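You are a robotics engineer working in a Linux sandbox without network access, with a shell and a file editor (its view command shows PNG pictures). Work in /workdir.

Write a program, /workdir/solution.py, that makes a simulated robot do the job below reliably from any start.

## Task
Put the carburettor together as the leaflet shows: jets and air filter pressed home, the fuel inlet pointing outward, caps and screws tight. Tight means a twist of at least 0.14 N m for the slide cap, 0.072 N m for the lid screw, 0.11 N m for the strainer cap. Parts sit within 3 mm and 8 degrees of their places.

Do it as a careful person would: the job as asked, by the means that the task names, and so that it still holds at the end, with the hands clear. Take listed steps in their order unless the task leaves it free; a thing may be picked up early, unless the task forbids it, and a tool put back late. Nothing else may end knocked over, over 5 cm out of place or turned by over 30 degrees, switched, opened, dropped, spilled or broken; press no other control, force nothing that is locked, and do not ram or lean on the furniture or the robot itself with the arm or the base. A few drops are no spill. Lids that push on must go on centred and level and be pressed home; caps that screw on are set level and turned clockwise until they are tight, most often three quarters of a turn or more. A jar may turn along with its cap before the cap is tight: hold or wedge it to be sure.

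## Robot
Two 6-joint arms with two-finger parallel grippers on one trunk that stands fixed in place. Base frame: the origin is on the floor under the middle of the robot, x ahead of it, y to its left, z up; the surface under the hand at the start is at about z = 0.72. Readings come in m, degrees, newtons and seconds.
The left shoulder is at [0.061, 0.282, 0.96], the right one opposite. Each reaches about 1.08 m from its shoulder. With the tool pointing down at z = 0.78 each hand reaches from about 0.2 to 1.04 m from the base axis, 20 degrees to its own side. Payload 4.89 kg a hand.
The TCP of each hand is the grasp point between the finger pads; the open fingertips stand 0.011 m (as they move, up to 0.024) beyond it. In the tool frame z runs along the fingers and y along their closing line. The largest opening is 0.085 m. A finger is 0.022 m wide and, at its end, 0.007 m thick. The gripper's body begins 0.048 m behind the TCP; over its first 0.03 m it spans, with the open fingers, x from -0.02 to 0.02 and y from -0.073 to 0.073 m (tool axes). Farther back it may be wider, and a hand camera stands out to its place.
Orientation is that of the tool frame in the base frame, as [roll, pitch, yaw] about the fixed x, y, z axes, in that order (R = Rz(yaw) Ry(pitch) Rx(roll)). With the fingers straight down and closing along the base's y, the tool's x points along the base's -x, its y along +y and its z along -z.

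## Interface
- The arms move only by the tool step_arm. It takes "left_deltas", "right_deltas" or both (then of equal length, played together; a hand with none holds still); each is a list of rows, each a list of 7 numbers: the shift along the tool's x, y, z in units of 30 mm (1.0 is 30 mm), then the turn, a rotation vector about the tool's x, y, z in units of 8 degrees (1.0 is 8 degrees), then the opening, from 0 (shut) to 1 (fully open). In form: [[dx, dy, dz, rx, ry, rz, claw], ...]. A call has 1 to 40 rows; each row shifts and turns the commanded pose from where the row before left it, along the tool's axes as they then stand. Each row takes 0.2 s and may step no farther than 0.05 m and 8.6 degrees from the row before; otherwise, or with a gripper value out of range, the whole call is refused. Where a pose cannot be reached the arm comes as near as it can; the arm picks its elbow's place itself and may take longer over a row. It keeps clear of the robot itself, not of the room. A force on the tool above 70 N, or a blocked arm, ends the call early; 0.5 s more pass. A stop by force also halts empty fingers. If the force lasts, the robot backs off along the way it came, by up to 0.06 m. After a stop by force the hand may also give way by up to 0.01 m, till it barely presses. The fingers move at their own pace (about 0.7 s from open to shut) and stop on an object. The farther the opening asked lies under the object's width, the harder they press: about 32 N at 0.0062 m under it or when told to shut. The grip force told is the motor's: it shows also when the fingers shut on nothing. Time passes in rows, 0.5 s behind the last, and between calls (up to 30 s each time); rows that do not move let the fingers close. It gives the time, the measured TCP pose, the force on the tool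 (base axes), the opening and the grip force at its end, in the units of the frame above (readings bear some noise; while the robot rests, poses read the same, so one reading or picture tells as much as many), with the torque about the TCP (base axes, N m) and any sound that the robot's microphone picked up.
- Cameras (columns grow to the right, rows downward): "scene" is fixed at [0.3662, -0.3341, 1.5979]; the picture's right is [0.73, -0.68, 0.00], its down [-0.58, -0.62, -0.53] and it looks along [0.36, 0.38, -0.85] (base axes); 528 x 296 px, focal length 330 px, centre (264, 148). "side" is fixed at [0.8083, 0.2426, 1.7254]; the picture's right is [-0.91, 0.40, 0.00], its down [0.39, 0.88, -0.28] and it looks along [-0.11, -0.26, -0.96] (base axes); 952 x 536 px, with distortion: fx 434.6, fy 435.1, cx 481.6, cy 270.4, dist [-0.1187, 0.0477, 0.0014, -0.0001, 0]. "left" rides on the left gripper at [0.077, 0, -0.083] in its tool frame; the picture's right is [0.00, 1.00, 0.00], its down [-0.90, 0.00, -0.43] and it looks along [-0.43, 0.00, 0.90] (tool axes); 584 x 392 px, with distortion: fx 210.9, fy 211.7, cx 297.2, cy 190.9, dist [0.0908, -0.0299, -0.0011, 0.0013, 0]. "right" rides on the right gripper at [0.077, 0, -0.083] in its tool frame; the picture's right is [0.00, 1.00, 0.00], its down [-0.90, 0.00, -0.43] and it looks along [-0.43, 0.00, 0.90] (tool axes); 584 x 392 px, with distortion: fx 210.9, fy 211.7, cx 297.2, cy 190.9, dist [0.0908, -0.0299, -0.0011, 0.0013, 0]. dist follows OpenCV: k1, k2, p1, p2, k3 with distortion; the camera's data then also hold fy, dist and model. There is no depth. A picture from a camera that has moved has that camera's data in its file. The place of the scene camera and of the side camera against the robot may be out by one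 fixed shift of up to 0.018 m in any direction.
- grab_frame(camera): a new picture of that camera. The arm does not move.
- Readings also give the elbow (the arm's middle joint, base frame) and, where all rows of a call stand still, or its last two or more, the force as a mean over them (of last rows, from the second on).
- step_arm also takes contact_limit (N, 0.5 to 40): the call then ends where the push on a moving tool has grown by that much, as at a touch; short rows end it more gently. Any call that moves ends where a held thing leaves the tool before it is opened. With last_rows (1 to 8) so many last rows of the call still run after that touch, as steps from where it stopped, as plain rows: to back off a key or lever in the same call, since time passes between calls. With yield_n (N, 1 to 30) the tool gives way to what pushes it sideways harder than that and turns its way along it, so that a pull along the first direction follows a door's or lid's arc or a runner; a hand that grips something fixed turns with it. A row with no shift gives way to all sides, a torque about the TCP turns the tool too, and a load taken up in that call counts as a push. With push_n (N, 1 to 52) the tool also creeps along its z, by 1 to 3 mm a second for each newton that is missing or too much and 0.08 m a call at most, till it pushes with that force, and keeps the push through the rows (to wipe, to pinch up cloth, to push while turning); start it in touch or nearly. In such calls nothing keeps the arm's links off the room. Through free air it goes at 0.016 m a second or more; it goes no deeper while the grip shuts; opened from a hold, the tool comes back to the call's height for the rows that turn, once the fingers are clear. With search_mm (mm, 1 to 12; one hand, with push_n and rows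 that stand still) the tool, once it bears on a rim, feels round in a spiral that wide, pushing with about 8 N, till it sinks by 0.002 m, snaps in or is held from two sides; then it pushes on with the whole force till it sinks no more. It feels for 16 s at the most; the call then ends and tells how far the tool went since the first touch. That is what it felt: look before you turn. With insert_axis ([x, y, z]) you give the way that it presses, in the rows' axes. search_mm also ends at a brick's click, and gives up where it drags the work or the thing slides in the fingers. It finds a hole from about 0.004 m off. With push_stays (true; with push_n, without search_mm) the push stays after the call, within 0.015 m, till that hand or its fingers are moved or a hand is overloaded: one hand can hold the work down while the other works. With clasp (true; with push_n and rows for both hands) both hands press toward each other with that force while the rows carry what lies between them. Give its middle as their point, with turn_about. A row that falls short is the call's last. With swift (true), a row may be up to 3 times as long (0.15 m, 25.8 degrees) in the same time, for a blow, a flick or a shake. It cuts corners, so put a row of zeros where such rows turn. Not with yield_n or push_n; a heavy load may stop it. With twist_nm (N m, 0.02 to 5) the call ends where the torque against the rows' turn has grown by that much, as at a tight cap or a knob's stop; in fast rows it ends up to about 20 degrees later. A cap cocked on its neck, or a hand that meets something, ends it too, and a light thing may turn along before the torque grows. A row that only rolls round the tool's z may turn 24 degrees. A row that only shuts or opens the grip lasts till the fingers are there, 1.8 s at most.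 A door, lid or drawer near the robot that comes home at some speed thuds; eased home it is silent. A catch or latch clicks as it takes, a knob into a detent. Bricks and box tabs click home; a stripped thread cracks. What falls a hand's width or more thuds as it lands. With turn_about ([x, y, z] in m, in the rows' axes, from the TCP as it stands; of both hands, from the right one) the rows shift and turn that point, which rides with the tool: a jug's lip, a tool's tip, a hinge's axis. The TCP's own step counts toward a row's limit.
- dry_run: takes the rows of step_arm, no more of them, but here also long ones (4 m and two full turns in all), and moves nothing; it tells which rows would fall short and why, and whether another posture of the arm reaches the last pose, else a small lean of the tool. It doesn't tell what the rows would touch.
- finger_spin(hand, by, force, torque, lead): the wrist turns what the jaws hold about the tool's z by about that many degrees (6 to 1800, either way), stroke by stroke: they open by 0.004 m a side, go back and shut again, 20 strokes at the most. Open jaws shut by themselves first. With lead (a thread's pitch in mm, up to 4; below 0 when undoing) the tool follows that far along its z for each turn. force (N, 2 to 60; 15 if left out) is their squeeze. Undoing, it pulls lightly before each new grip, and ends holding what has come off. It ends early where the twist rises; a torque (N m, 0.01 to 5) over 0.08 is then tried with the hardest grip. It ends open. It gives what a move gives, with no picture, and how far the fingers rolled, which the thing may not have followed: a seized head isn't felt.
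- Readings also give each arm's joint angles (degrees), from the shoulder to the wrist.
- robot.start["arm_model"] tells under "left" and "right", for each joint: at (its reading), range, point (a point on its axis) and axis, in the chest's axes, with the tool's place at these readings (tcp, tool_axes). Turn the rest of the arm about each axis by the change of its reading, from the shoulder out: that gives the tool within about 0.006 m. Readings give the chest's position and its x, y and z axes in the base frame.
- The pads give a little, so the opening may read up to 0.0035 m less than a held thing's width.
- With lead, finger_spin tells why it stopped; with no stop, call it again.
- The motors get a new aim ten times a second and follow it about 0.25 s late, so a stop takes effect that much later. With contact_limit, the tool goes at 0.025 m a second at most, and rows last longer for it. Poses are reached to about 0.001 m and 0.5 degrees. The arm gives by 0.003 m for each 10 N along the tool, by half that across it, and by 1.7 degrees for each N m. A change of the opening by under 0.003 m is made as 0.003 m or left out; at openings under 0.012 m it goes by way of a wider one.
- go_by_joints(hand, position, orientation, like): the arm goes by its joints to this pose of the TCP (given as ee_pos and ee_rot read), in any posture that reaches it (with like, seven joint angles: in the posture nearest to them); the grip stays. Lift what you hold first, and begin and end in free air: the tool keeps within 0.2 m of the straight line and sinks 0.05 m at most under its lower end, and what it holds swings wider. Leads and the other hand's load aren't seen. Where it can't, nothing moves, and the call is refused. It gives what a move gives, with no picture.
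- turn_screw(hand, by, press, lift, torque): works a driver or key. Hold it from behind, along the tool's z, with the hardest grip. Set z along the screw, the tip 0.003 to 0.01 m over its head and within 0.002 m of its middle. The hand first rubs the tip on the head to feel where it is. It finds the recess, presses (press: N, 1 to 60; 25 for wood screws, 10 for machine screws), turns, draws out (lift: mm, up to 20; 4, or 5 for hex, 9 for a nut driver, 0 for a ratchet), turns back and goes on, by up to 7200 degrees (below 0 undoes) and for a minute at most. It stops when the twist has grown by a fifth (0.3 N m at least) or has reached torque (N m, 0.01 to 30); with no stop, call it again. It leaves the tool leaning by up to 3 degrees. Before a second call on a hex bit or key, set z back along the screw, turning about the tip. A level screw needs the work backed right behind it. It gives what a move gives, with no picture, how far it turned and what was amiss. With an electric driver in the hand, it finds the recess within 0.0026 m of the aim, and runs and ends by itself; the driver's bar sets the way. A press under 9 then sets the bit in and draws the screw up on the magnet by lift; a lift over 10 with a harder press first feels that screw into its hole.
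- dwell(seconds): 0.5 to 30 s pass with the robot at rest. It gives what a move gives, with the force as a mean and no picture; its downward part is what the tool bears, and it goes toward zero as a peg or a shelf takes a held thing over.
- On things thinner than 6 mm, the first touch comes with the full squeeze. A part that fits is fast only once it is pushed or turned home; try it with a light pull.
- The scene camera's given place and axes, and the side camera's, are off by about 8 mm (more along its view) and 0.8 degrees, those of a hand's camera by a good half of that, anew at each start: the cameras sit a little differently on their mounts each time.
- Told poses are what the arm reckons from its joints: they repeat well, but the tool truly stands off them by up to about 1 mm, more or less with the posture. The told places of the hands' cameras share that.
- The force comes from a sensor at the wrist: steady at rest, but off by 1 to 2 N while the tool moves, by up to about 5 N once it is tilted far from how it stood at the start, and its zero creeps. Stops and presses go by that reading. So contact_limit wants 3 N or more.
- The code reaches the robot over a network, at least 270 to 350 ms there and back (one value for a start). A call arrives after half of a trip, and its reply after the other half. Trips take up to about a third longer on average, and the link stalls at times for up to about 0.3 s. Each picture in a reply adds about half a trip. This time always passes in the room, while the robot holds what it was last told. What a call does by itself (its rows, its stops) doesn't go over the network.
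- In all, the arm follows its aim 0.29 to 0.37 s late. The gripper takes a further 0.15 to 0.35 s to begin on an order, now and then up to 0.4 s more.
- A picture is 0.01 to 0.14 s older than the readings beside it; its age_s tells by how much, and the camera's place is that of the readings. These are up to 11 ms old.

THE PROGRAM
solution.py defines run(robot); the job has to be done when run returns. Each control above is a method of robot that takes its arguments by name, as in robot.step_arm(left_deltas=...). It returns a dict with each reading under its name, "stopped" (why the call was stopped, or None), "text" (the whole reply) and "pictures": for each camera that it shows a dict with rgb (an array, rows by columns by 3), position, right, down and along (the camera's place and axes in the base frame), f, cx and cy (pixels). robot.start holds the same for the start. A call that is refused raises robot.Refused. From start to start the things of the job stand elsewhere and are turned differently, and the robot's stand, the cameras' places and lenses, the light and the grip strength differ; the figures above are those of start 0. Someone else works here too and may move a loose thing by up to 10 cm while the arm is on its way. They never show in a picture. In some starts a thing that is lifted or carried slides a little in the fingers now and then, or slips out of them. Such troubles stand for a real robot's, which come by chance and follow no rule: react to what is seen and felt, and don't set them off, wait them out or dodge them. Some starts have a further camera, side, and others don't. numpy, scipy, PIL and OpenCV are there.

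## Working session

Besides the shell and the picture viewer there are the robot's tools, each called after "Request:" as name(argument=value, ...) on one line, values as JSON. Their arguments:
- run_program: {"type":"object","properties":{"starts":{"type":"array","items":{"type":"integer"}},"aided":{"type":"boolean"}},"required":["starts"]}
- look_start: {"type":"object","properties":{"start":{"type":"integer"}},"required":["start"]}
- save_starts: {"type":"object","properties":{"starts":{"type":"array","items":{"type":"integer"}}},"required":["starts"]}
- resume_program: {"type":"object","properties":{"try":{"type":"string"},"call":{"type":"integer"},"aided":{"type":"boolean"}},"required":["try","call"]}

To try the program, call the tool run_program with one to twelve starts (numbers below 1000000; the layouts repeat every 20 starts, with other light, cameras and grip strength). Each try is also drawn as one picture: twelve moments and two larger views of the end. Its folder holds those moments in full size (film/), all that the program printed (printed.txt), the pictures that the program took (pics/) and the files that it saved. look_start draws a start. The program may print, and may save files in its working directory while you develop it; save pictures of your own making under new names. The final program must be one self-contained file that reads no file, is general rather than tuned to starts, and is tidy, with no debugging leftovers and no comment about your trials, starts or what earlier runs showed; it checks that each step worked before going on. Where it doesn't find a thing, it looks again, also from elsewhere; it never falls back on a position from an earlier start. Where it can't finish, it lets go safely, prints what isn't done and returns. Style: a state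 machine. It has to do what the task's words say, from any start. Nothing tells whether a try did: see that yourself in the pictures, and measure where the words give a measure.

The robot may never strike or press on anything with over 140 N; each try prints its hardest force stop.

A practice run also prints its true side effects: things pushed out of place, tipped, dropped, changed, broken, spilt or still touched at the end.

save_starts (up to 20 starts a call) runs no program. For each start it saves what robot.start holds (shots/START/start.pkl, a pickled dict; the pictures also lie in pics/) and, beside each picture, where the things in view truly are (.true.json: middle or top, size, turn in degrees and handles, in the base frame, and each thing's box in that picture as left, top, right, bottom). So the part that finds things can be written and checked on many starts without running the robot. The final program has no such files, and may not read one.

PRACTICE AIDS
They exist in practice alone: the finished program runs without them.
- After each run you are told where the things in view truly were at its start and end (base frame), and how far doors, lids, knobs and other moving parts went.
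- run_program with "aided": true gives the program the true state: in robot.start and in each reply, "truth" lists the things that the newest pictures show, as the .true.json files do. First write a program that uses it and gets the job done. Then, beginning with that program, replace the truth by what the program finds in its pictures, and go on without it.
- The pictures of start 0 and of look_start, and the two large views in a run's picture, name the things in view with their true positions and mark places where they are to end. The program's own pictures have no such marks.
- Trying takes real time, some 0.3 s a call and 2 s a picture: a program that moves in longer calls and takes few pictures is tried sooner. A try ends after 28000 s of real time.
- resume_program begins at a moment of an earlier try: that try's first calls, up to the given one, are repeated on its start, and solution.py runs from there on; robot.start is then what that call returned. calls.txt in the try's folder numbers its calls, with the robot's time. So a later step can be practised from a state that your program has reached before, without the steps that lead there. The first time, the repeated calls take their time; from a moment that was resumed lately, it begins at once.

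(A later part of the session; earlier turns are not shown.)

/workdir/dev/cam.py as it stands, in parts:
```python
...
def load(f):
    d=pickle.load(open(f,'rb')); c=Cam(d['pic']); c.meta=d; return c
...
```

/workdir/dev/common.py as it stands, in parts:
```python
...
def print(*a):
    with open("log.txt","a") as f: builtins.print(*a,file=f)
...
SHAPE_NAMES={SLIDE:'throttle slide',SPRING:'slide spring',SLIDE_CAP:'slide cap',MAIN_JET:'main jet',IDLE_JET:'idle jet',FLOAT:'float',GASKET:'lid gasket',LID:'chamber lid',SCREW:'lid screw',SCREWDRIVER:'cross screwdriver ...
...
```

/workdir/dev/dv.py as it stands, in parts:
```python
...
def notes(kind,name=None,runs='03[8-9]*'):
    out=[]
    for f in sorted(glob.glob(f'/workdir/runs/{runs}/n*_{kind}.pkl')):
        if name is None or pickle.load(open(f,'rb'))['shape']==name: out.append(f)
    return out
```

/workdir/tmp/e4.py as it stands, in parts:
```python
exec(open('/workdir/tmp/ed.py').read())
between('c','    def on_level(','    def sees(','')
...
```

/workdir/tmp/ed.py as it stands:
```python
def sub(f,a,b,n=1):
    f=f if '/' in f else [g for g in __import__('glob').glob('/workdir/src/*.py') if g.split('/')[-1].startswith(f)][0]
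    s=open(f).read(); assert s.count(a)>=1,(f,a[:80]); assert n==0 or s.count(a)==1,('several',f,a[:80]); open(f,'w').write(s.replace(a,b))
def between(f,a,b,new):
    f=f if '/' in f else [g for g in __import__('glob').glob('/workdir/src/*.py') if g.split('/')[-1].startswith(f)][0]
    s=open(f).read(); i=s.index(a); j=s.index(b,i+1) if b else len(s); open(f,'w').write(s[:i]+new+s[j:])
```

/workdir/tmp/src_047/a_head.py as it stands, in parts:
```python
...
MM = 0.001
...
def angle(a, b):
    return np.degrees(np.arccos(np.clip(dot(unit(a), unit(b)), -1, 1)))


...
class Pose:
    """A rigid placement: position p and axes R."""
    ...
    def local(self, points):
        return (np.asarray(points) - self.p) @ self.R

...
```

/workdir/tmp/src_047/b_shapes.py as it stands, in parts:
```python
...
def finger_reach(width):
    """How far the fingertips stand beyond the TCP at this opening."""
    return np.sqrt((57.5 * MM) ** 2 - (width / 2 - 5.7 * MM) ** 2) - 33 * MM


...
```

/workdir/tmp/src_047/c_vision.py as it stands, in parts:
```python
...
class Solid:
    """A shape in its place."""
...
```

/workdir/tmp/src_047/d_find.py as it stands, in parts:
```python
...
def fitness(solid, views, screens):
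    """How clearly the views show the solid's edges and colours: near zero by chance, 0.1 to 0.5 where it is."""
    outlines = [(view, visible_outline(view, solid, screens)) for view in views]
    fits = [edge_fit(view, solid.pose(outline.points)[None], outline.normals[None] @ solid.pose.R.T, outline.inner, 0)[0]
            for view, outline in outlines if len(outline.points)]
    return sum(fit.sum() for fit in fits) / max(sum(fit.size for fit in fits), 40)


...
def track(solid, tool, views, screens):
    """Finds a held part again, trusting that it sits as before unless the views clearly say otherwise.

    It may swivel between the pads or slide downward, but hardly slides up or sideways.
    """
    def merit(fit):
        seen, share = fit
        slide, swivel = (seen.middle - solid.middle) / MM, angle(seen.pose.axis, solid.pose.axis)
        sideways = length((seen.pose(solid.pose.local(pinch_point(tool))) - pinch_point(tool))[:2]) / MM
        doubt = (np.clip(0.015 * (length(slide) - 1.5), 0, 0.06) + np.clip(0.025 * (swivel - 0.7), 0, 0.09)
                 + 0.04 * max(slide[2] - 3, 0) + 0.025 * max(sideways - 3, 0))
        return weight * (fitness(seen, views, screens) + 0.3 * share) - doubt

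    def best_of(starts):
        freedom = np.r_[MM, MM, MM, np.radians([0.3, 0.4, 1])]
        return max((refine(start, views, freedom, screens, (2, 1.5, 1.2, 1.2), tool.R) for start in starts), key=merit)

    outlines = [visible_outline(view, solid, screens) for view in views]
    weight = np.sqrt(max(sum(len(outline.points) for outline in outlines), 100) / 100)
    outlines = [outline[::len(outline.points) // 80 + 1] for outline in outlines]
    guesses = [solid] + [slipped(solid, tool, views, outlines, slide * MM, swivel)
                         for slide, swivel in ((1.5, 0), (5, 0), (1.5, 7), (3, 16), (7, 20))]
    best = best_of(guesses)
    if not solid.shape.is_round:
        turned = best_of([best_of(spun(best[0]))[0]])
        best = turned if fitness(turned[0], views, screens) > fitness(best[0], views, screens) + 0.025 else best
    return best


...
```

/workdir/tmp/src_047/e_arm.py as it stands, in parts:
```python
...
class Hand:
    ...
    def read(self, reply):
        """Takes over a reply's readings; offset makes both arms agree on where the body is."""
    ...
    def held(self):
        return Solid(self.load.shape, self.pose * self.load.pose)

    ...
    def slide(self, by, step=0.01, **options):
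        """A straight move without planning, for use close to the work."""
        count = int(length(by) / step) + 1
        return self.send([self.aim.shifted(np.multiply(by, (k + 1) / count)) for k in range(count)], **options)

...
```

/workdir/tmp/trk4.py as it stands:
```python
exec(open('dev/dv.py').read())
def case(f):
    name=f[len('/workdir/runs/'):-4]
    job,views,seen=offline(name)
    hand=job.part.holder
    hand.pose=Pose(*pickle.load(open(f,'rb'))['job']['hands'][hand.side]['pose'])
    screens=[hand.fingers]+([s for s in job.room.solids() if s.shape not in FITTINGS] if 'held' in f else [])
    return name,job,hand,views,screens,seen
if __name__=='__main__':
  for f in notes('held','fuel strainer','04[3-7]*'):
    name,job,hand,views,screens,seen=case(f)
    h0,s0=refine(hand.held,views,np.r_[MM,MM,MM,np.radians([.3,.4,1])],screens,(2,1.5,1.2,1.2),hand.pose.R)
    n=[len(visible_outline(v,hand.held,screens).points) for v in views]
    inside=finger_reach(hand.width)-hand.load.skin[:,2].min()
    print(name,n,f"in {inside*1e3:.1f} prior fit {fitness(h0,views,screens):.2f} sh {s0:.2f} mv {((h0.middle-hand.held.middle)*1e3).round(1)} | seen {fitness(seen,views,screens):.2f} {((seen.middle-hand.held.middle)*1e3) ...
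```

View /workdir/tmp/a.png

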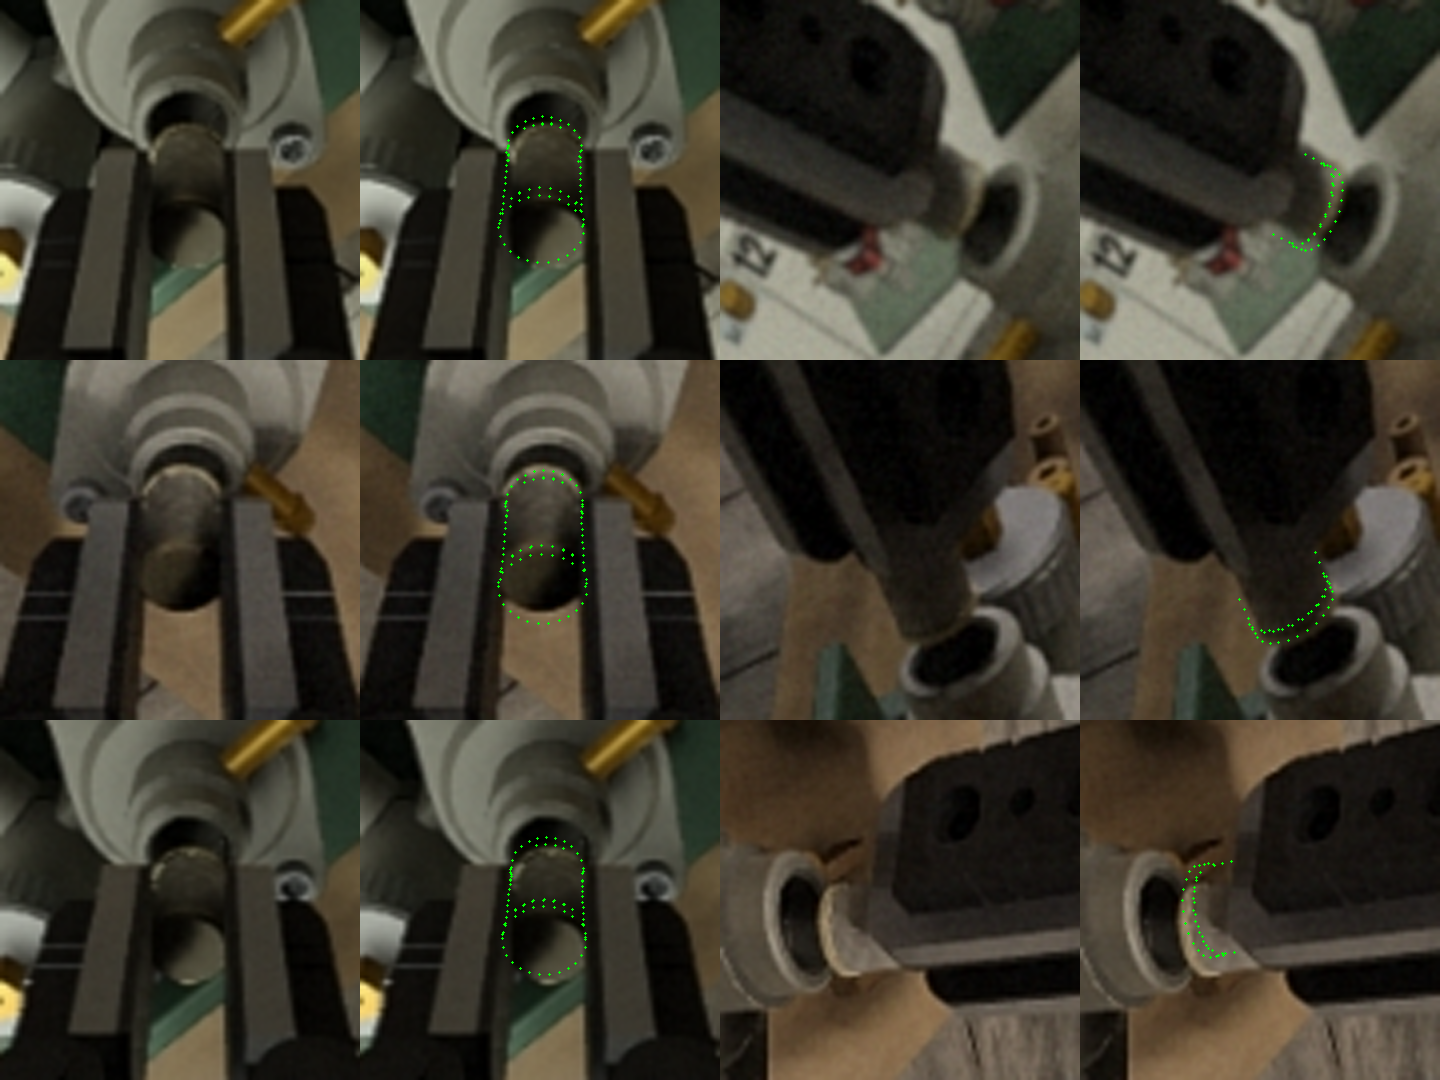

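```bash
cd /workdir && grep -n "def freeze" -A22 dev/common.py; grep -n "def finger_reach" -A4 src/*.py; cat > tmp/ov.py <<'E'
exec(open('dev/dv.py').read())
rows=[]
for f in notes('held',runs='04[3-7]*')+notes('passing',runs='04[3-7]*'):
    n=pickle.load(open(f,'rb')); shape=[k for k,v in SHAPE_NAMES.items() if v==n['shape']][0]
    seen=Solid(shape,Pose(*n['pose']))
    best=None
    for side,h in n['job']['hands'].items():
        if h.get('load') is not None:
            tool=Pose(*h['pose']); load=h['load']
            lp=[x for x in load if not isinstance(x,str)]
            lp=lp[0] if len(lp)==1 else lp
            prior=Solid(shape,tool*Pose(*lp))
            ov=lambda s:(finger_reach(0)-tool.local(s.skin)[:,2].min())*1e3
            rows.append((f[14:-4],n['shape'],ov(prior),ov(seen)))
for r in rows:
    if r[3]<0.62*r[2]: print(r[0],r[1],'%.1f -> %.1f'%r[2:])
print(len(rows))
E
time python3 tmp/ov.py
```

```text
61:def freeze(job):
62-    simple={k:v for k,v in job.__dict__.items() if isinstance(v,(int,float,str,bool,np.floating)) or v is None}
63-    return dict(n=SPY.n,model=SPY.start['arm_model'],body=pp(job.room.body),leaflet=pp(job.room.leaflet),simple=simple,part=job.part and job.part.name,rest=pp(job.resting_place),hand=job.hand and job.hand.side,
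64-        hands={h.side:dict(mount=pp(h.mount),wood=h.wood,offset=h.offset,aim=pp(h.aim),pose=pp(h.pose),width=h.width,opening=h.opening,load=h.load and pp(h.load.pose),grip=h.grip and (h.grip.purpose,pp(h.grip.pose),h.grip.width,h.grip.cost,h.grip.opening,h.grip.grounded)) for h in job.hands},
65-        parts={p.name:dict(pose=p.solid and pp(p.solid.pose),holder=p.holder and p.holder.side,done=p.done,tight=p.tight,placed=p.placed,leads=p.false_leads,setbacks=p.setbacks,seat=p.seat,entry=p.entry,release=p.release) for p in job.room.parts})
66-def thaw(job,d):
67-    job.room.body,job.room.leaflet=up(d['body']),up(d['leaflet']); job.calibrated=True; job.__dict__.update(d['simple']); job.resting_place=up(d.get('rest'))
68-    H={h.side:h for h in job.hands}; job.hand=H.get(d.get('hand'))
69-    for p in job.room.parts:
70-        e=d['parts'][p.name]; p.solid=e['pose'] and Solid(p.shape,up(e['pose'])); p.holder=e['holder'] and H[e['holder']]; p.done=e['done']; p.tight=e.get('tight',False); p.placed=e.get('placed',False); p.false_leads=e.get('leads',[]); p.setbacks=e.get('setbacks',0)
71-        if p.fit==TOOL: p.seat=e['seat']
72-        if p.name==d['part']: job.part=p
73-    for h in job.hands:
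74-        e=d['hands'][h.side]; h.mount,h.wood,h.offset,h.opening=up(e['mount']),e['wood'],e['offset'],e['opening']
75-        h.read(SPY.start); h.aim=up(e['aim'])
76-        h.load=e['load'] and Solid(job.part.shape,up(e['load']))
77-        if e['grip']: g=e['grip']; h.grip=Grip(g[0],up(g[1]),*g[2:])
78-JOB=None
79-def begin(robot,resume=None,state=None):
80-    """resume: path of a checkpoint."""
81-    global SPY,JOB
82-    d=resume and pickle.load(open(resume,'rb'))
83-    if d: robot.start['arm_model']=d['model']
src/b_shapes.py:247:def finger_reach(width):
src/b_shapes.py-248-    """How far the fingertips stand beyond the TCP at this opening."""
src/b_shapes.py-249-    return np.sqrt((57.5 * MM) ** 2 - (width / 2 - 5.7 * MM) ** 2) - 33 * MM
src/b_shapes.py-250-
src/b_shapes.py-251-
043_start60/n0653_held lid screw 4.2 -> 2.1
043_start60/n0818_held fuel strainer 6.7 -> 3.9
043_start66/n0789_held fuel strainer 6.7 -> 2.1
043_start72/n1055_held strainer cap 10.9 -> 5.2
044_start116/n0636_held lid screw 4.2 -> 1.8
044_start117/n0650_held lid screw 4.2 -> 2.5
044_start118/n0700_held lid screw 4.2 -> 1.7
045_start101/n0836_held lid screw 4.2 -> 1.5
045_start103/n0662_held lid screw 4.2 -> 1.5
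045_start104/n0603_held lid screw 4.2 -> 2.1
045_start106/n0770_held cross screwdriver 35.0 -> 20.8
045_start107/n0662_held lid screw 4.2 -> 1.4
045_start109/n0772_held lid screw 4.2 -> 1.1
047_start120/n0619_held lid screw 4.2 -> 2.1
047_start122/n0657_held lid screw 4.2 -> 1.9
047_start122/n0756_held cross screwdriver 36.5 -> 21.8
047_start123/n0786_held cross screwdriver 34.7 -> 20.2
047_start127/n0821_held fuel strainer 6.7 -> -0.1
047_start127/n0827_held fuel strainer -0.1 -> -9.5
047_start127/n0833_held fuel strainer -9.5 -> -27.9
045_start104/n0805_passing cross screwdriver 32.0 -> 18.6
864
real	0m1.606s
user	0m1.021s
sys	0m0.425s
```

```bash
cd /workdir && python3 - <<'E'
exec(open('tmp/ed.py').read())
sub('d','''    It may swivel between the pads or slide downward, but hardly slides up or sideways.
    """
    def merit(fit):''','''    It may swivel between the pads or slide downward, but hardly slides up or sideways, and never out of them.
    """
    def depth(part):
        return (finger_reach(0) - tool.local(part.skin)[:, 2].min()) / MM

    def merit(fit):''')
sub('d','''                 + 0.04 * max(slide[2] - 3, 0) + 0.025 * max(sideways - 3, 0))''','''                 + 0.04 * max(slide[2] - 3, 0) + 0.025 * max(sideways - 3, 0)
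                 + 0.1 * max(max(depth(solid) / 3, 1) - depth(seen), 0))''')
E
cat > tmp/t5.py <<'E'
import sys
exec(open('tmp/trk4.py').read().split("if __name__")[0])
fs=['047_start127/n0821_held','043_start66/n0789_held','041_start79/n0817_held','040_start39/n0856_held','043_start60/n0818_held','044_start113/n0873_held','045_start109/n0772_held','043_start72/n1055_held']
for f in fs[int(sys.argv[1])::2]:
    name,job,hand,views,screens,seen=case('/workdir/runs/'+f+'.pkl')
    for k in range(4):
        t=time.time(); h,s=track(hand.held,hand.pose,views,screens)
        print(f,((h.middle-hand.held.middle)*1e3).round(1),'tilt %.1f'%angle(h.pose.axis,hand.held.pose.axis),'fit %.2f share %.2f'%(fitness(h,views,screens),s),'was',((seen.middle-hand.held.middle)*1e3).round(1),'%.1fs'%(time.time()-t),flush=True)
E
(python3 tmp/t5.py 0 > tmp/o0 2>&1 & python3 tmp/t5.py 1 > tmp/o1 2>&1; wait); cat tmp/o0 tmp/o1
```

```text
047_start127/n0821_held [ 1.9 -0.6 -0.7] tilt 0.0 fit 0.10 share 0.65 was [-0.6 -0.6 -6.8] 1.8s
047_start127/n0821_held [ 1.9 -0.6 -0.6] tilt 0.0 fit 0.10 share 0.61 was [-0.6 -0.6 -6.8] 1.8s
047_start127/n0821_held [ 1.9 -0.6 -0.7] tilt 0.0 fit 0.10 share 0.65 was [-0.6 -0.6 -6.8] 1.9s
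047_start127/n0821_held [ 2.1 -0.7 -0.5] tilt 0.5 fit 0.09 share 0.69 was [-0.6 -0.6 -6.8] 1.9s
041_start79/n0817_held [-1.5 -0.3 -2. ] tilt 0.0 fit 0.16 share 0.81 was [-8.7 -8.  -5.7] 2.0s
041_start79/n0817_held [-1.5 -0.4 -2. ] tilt 0.0 fit 0.16 share 0.79 was [-8.7 -8.  -5.7] 2.0s
041_start79/n0817_held [-1.5 -0.3 -2. ] tilt 0.0 fit 0.16 share 0.81 was [-8.7 -8.  -5.7] 2.0s
041_start79/n0817_held [-1.5 -0.3 -2. ] tilt 0.0 fit 0.16 share 0.80 was [-8.7 -8.  -5.7] 2.0s
043_start60/n0818_held [-0.6  0.3 -0.7] tilt 0.0 fit 0.20 share 0.74 was [-0.3  0.6 -2.8] 1.8s
043_start60/n0818_held [-0.6  0.3 -0.7] tilt 0.0 fit 0.20 share 0.74 was [-0.3  0.6 -2.8] 1.7s
043_start60/n0818_held [-0.6  0.3 -0.7] tilt 0.0 fit 0.20 share 0.74 was [-0.3  0.6 -2.8] 1.7s
043_start60/n0818_held [-0.6  0.3 -0.7] tilt 0.0 fit 0.20 share 0.74 was [-0.3  0.6 -2.8] 1.8s
045_start109/n0772_held [ 0.1  0.3 -2.9] tilt 0.0 fit 0.30 share 0.78 was [ 0.2  0.3 -3.2] 1.7s
045_start109/n0772_held [ 0.1  0.3 -2.9] tilt 0.0 fit 0.30 share 0.73 was [ 0.2  0.3 -3.2] 1.7s
045_start109/n0772_held [ 0.1  0.3 -2.9] tilt 0.0 fit 0.30 share 0.76 was [ 0.2  0.3 -3.2] 1.7s
045_start109/n0772_held [ 0.1  0.3 -2.9] tilt 0.0 fit 0.30 share 0.73 was [ 0.2  0.3 -3.2] 1.7s
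043_start66/n0789_held [ 0.   0.4 -2.6] tilt 0.0 fit 0.15 share 0.69 was [-8.3 -8.9 -4.6] 2.0s
043_start66/n0789_held [ 0.   0.4 -2.5] tilt 0.0 fit 0.15 share 0.67 was [-8.3 -8.9 -4.6] 1.9s
043_start66/n0789_held [ 0.   0.4 -2.5] tilt 0.1 fit 0.15 share 0.68 was [-8.3 -8.9 -4.6] 2.0s
043_start66/n0789_held [ 0.   0.3 -2.7] tilt 0.0 fit 0.15 share 0.67 was [-8.3 -8.9 -4.6] 2.0s
040_start39/n0856_held [-1.3 -0.7 -2.8] tilt 0.1 fit 0.14 share 0.72 was [-1.  -0.2 -4.2] 2.0s
040_start39/n0856_held [-1.2 -0.7 -2.8] tilt 0.1 fit 0.14 share 0.72 was [-1.  -0.2 -4.2] 2.0s
040_start39/n0856_held [-1.2 -0.7 -2.8] tilt 0.1 fit 0.14 share 0.73 was [-1.  -0.2 -4.2] 2.0s
040_start39/n0856_held [-1.2 -0.8 -2.8] tilt 0.1 fit 0.14 share 0.72 was [-1.  -0.2 -4.2] 2.0s
044_start113/n0873_held [-2.9  1.4 -0.6] tilt 0.1 fit 0.26 share 0.81 was [-2.9  1.4 -0.6] 1.9s
044_start113/n0873_held [-2.9  1.4 -0.7] tilt 0.1 fit 0.26 share 0.84 was [-2.9  1.4 -0.6] 1.9s
044_start113/n0873_held [-2.8  1.3 -0.7] tilt 0.1 fit 0.26 share 0.82 was [-2.9  1.4 -0.6] 1.9s
044_start113/n0873_held [-2.9  1.4 -0.6] tilt 0.4 fit 0.26 share 0.81 was [-2.9  1.4 -0.6] 1.9s
043_start72/n1055_held [-0.6 -0.1 -5.7] tilt 0.1 fit 0.37 share 0.67 was [-0.5 -0.2 -5.7] 1.9s
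043_start72/n1055_held [-0.6 -0.1 -5.7] tilt 0.1 fit 0.37 share 0.67 was [-0.5 -0.2 -5.7] 1.8s
043_start72/n1055_held [-0.6 -0.1 -5.7] tilt 0.1 fit 0.37 share 0.67 was [-0.5 -0.2 -5.7] 1.8s
043_start72/n1055_held [-0.5 -0.1 -5.7] tilt 0.1 fit 0.37 share 0.67 was [-0.5 -0.2 -5.7] 1.8s
```

```bash
cd /workdir && cp -r src tmp/src_048 && python3 dev/final.py && python3 dev/lint.py; wc -l solution.py; grep -n "note(\|dump(\|tr(\|TRUE_NAMES\|open(\|pickle\|truth\|SPY" solution.py | head; python3 -c "
import importlib.util,time
t=time.time(); s=importlib.util.spec_from_file_location('s','solution.py'); m=importlib.util.module_from_spec(s); import sys; sys.modules['s']=m; s.loader.exec_module(m); print('import ok',round(time.time()-t,1))"; python3 -m pyflakes solution.py 2>&1 | head; cat dev/final.py; sed -n 1,40p solution.py; cp solution.py tmp/solution_048.py
```

```text
2263 lines
undefined set()
[]
2262 solution.py
1384:            setattr(self, name, np.multiply(getattr(self, name), MM))
import ok 0.3
python3.13: No module named pyflakes
"""Builds the tidy solution.py: the sources without the logging calls."""
import ast,glob,re
text=''.join(open(f).read() for f in sorted(glob.glob('/workdir/src/[a-y]_*.py')))
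drop=set()
for n in ast.walk(ast.parse(text)):
    if isinstance(n,ast.Expr) and isinstance(n.value,ast.Call) and getattr(n.value.func,'id','') in ('note','tr','dump'):
        drop|=set(range(n.lineno-1,n.end_lineno))
text='\n'.join(l for k,l in enumerate(text.split('\n')) if k not in drop)
for a,b in (('touched = hand.feel(-(above_release()','hand.feel(-(above_release()'),
            ("""        self.force, self.moment = np.array(reply[side + "_wrist_force"]), np.array(reply[side + "_moment"])
        self.width, self.reply = reply[side + "_gripper_width"], reply
""","""        self.moment, self.width = np.array(reply[side + "_moment"]), reply[side + "_gripper_width"]
""")):
    assert text.count(a)==1,a; text=text.replace(a,b)
text=re.sub(r'\n{4,}','\n\n\n',text)
compile(text,'solution.py','exec'); open('/workdir/solution.py','w').write(text); print(len(text.split('\n')),'lines')
"""Assembles the carburettor in the order of its leaflet.

The hand cameras are calibrated on the carburettor body. Every part is found by fitting a model of
its shape to several pictures, stood upright where needed, measured again in the fingers, fitted by
feel and then checked. Lengths are in metres, except in the shape tables, which are in millimetres.
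"""
import copy
import functools
import itertools
from dataclasses import dataclass, field

import cv2
import numpy as np
from scipy.spatial.transform import Rotation

MM = 0.001
X, Y, Z = np.eye(3)
RANDOM = np.random.default_rng(1)


class Trouble(Exception):
    """A step went wrong in a way that another look and another try may cure."""


# --------------------------------------------------------------------------------------- geometry

def unit(v):
    v = np.asarray(v, float)
    return v / (np.linalg.norm(v, axis=-1, keepdims=True) + 1e-12)


def length(v):
    return np.linalg.norm(v, axis=-1)


def dot(a, b):
    return np.sum(a * b, axis=-1)


def angle(a, b):
```

```bash
cd /workdir && grep -n "\.force\b\|\.reply\b" solution.py; sed -n '/^# -* the arms\|^class Hand/,/^# -* parts and grips/p' solution.py | sed -n 1,150p
```

```text
class Hand:
    """One arm: its readings, its kinematics, collision-free travel and its camera."""

    def __init__(self, robot, side, room):
        self.robot, self.side, self.room = robot, side, room
        self.sign = 1 if side == "left" else -1
        self.shoulder = np.add(robot.start["chest position"], robot.start["arm_model"][side]["point"][0])
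        self.other = None
        self.mount, self.wood, self.offset = Pose(), np.array([150.0, 115.0, 75.0]), np.zeros(3)
        self.load, self.grip, self.lost, self.snapped = None, None, False, False
        self.read(robot.start)
        self.aim, self.opening = self.pose, FULL_OPENING

    def read(self, reply):
        """Takes over a reply's readings; offset makes both arms agree on where the body is."""
        side = self.side
        axes = Rotation.from_euler("xyz", reply[side + "_ee_rot"], degrees=True).as_matrix()
        self.pose = Pose(reply[side + "_ee_pos"] + self.offset, axes)
        self.moment, self.width = np.array(reply[side + "_moment"]), reply[side + "_gripper_width"]
        return reply

    def shift_frame(self, by):
        self.offset, self.aim, self.pose = self.offset + by, self.aim.shifted(by), self.pose.shifted(by)

    @property
    def fingers(self):
        return Solid(gripper(self.width), self.pose)

    @property
    def tips(self):
        return self.pose(finger_reach(self.width) * Z)

    @property
    def held(self):
        return Solid(self.load.shape, self.pose * self.load.pose)

    @property
    def is_empty(self):
        return self.lost or self.width < self.opening + 0.8 * MM

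    def hold(self, solid):
        self.load = Solid(solid.shape, self.pose.inverse() * solid.pose)

    # Kinematics

    def wrist_axes(self, p, pointing):
        """The arm's heading, its sideways axis and the middle wrist axis for a tool place and direction."""
        x, y, _ = p - HAND_LENGTH * pointing - self.shoulder
        ahead = heading(np.degrees(np.arctan2(y, x) + self.sign * np.arcsin(WRIST_OFFSET / max(np.hypot(x, y), 0.14))))
        sideways = np.cross(Z, ahead)
        return ahead, sideways, unit(np.cross(pointing, sideways))

    def roll(self, pose):
        """The last joint's angle, counted anticlockwise as seen from the wrist."""
        zero = -self.wrist_axes(pose.p, pose.axis)[2]
        return np.degrees(np.arctan2(dot(np.cross(zero, pose.R[:, 0]), -pose.axis), dot(zero, pose.R[:, 0])))

    def rolled(self, p, pointing, roll):
        return Pose(p, turn(-pointing, roll) @ frame(pointing, -self.wrist_axes(p, pointing)[2]))

    def links(self, pose):
        """Balls (x, y, z, radius) that fill the arm at this tool pose; None where it cannot be reached."""
        ahead, sideways, middle = self.wrist_axes(pose.p, pose.axis)
        wrist = pose.p - HAND_LENGTH * pose.axis
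        bend = wrist - WRIST_LINK * middle
        out, up = dot(bend - self.shoulder, ahead), bend[2] - self.shoulder[2]
        cosine = (out ** 2 + up ** 2 - UPPER_ARM ** 2 - FOREARM ** 2) / (2 * UPPER_ARM * FOREARM)
        if not -0.85 < cosine < 0.97 or abs(self.roll(pose)) > 168 or abs(dot(sideways, pose.axis)) > 0.93:
            return None
        elbow_angle = np.arccos(cosine)
        lean = np.arctan2(out, up) - np.arctan2(FOREARM * np.sin(elbow_angle), UPPER_ARM + FOREARM * cosine)
        pitch = np.degrees(lean + elbow_angle - np.arctan2(dot(middle, ahead), middle[2])) + 90
        if not 10 < pitch < 230:
            return None
        outward = self.sign * sideways
        elbow = self.shoulder + UPPER_ARM * (np.sin(lean) * ahead + np.cos(lean) * Z)
        knuckle = bend + WRIST_OFFSET * outward
        bones = [(self.shoulder - 0.138 * outward, elbow - 0.138 * outward, 0.065, 6), (elbow, knuckle, 0.05, 8),
                 (knuckle + 0.008 * outward, bend, 0.052, 4), (bend - 0.015 * middle, wrist, 0.052, 3),
                 (wrist - 0.015 * pose.axis, wrist + 0.09 * pose.axis, 0.05, 4)]
        return np.vstack([np.c_[np.linspace(a, b, n), np.full(n, radius)] for a, b, radius, n in bones])

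    def checker(self, skip=(), width=None, floor=True, carrying=True, rival_pose=None, meeting=False):
        """A function that tells how much room a tool pose has to spare, up to 2 cm; below zero is none."""
        room, other, shape = self.room, self.other, gripper(self.width if width is None else width)
        cloud, rival_pose = room.cloud(skip), rival_pose or other.pose
        rival_arm, rival_hand = other.links(rival_pose), rival_pose(gripper(other.width).skin)
        if other.load and not meeting:
            rival_hand = np.vstack([rival_hand, rival_pose(other.load.skin)])

        def spare(pose):
            balls = self.links(pose)
            if balls is None:
                return -1.0
            centres, radii, skin = balls[:, :3], balls[:, 3], pose(shape.skin)
            gaps = [0.02, np.min(np.minimum(room.furniture_gap(centres), room.floor_gap(centres)) - radii) - 8 * MM,
                    room.furniture_gap(skin).min() - 2 * MM,
                    room.floor_gap(skin if floor else skin[shape.skin[:, 2] < -0.01]).min(),
                    np.min(length(skin[::4, None] - centres[6:14]) - radii[6:14]) - 0.02,
                    np.min(length(rival_hand[::9, None] - centres) - radii) - 0.02,
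                    shape.gap_to(pose.local(rival_hand)) - (0 if meeting else 8 * MM)]
            if rival_arm is not None:
                gaps += [np.min(length(centres[:, None] - rival_arm[:, :3]) - radii[:, None] - rival_arm[:, 3]) - 0.025,
                         np.min(shape.distance(pose.local(rival_arm[:, :3])) - rival_arm[:, 3]) - 0.02]
            if min(gaps) < -0.02:
                return min(gaps)
            gaps.append(shape.gap_to(pose.local(cloud)))
            low = balls[room.height(centres) - radii < 0.15]
            if len(low):
                gaps.append(np.min(length(cloud[::15, None] - low[:, :3]) - low[:, 3]) - 8 * MM)
            if self.load and carrying:
                carried = Solid(self.load.shape, pose * self.load.pose)
                gaps += [room.floor_gap(carried.skin[::3]).min(), room.furniture_gap(carried.skin[::3]).min(),
                         carried.shape.gap_to(carried.pose.local(cloud)),
                         carried.shape.gap_to(carried.pose.local(rival_hand))]
            return min(gaps)

        return spare

    # Motion

    def leg(self, start, goal, step=0.035, degrees=7.0):
        """Poses along a straight line on which the wrist rolls the way that its joint allows."""
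        rolls, tip = (self.roll(start), self.roll(goal)), angle(start.axis, goal.axis)
        count = int(max(1, length(goal.p - start.p) / step + 1, (tip + abs(rolls[1] - rolls[0])) / degrees + 1))
        while True:
            poses = [start] + [self.rolled(start.p + t * (goal.p - start.p),
                                           turn(np.cross(start.axis, goal.axis), t * tip) @ start.axis,
                                           rolls[0] + t * (rolls[1] - rolls[0]))
                                for t in np.arange(1, count + 1) / count]
            if max(length(a.step_to(b)[3:]) for a, b in zip(poses, poses[1:])) < np.radians(degrees + 1):
                return poses[1:]
            count += 1 + count // 4

    def routes(self, start, goal):
        """Ways from one pose to another as lists of corners: the short ones first, then random detours."""
        def over_the_top(ends, height, back):
            over = [pose.shifted(max(height - self.room.height(pose.p), 0) * (Z - back / height * X)) for pose in ends]
            middle = self.rolled((over[0].p + over[1].p) / 2 - back * X, -Z, (self.roll(start) + self.roll(goal)) / 2)
            return ([ends[0], over[0], *between, over[1], ends[1], goal] for between in ([], [middle]))

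        def beside(pose):
            pointing = unit(pose.axis - RANDOM.uniform(0, 1.5) * Z)
            shift = RANDOM.uniform(0, 1) * (RANDOM.normal(size=3) * 0.06 - 0.06 * pose.axis)
            return self.rolled(pose.p + shift, pointing, self.roll(pose))

        yield [goal]
        for height, drawn, back in itertools.product((0.15, 0.19, 0.25, 0.33, 0.4), (0.0, 0.08), (0.0, 0.06, 0.15)):
            yield from over_the_top([pose.shifted(-drawn * pose.axis) for pose in (start, goal)], height, back)
        for _ in range(DETOURS):
```

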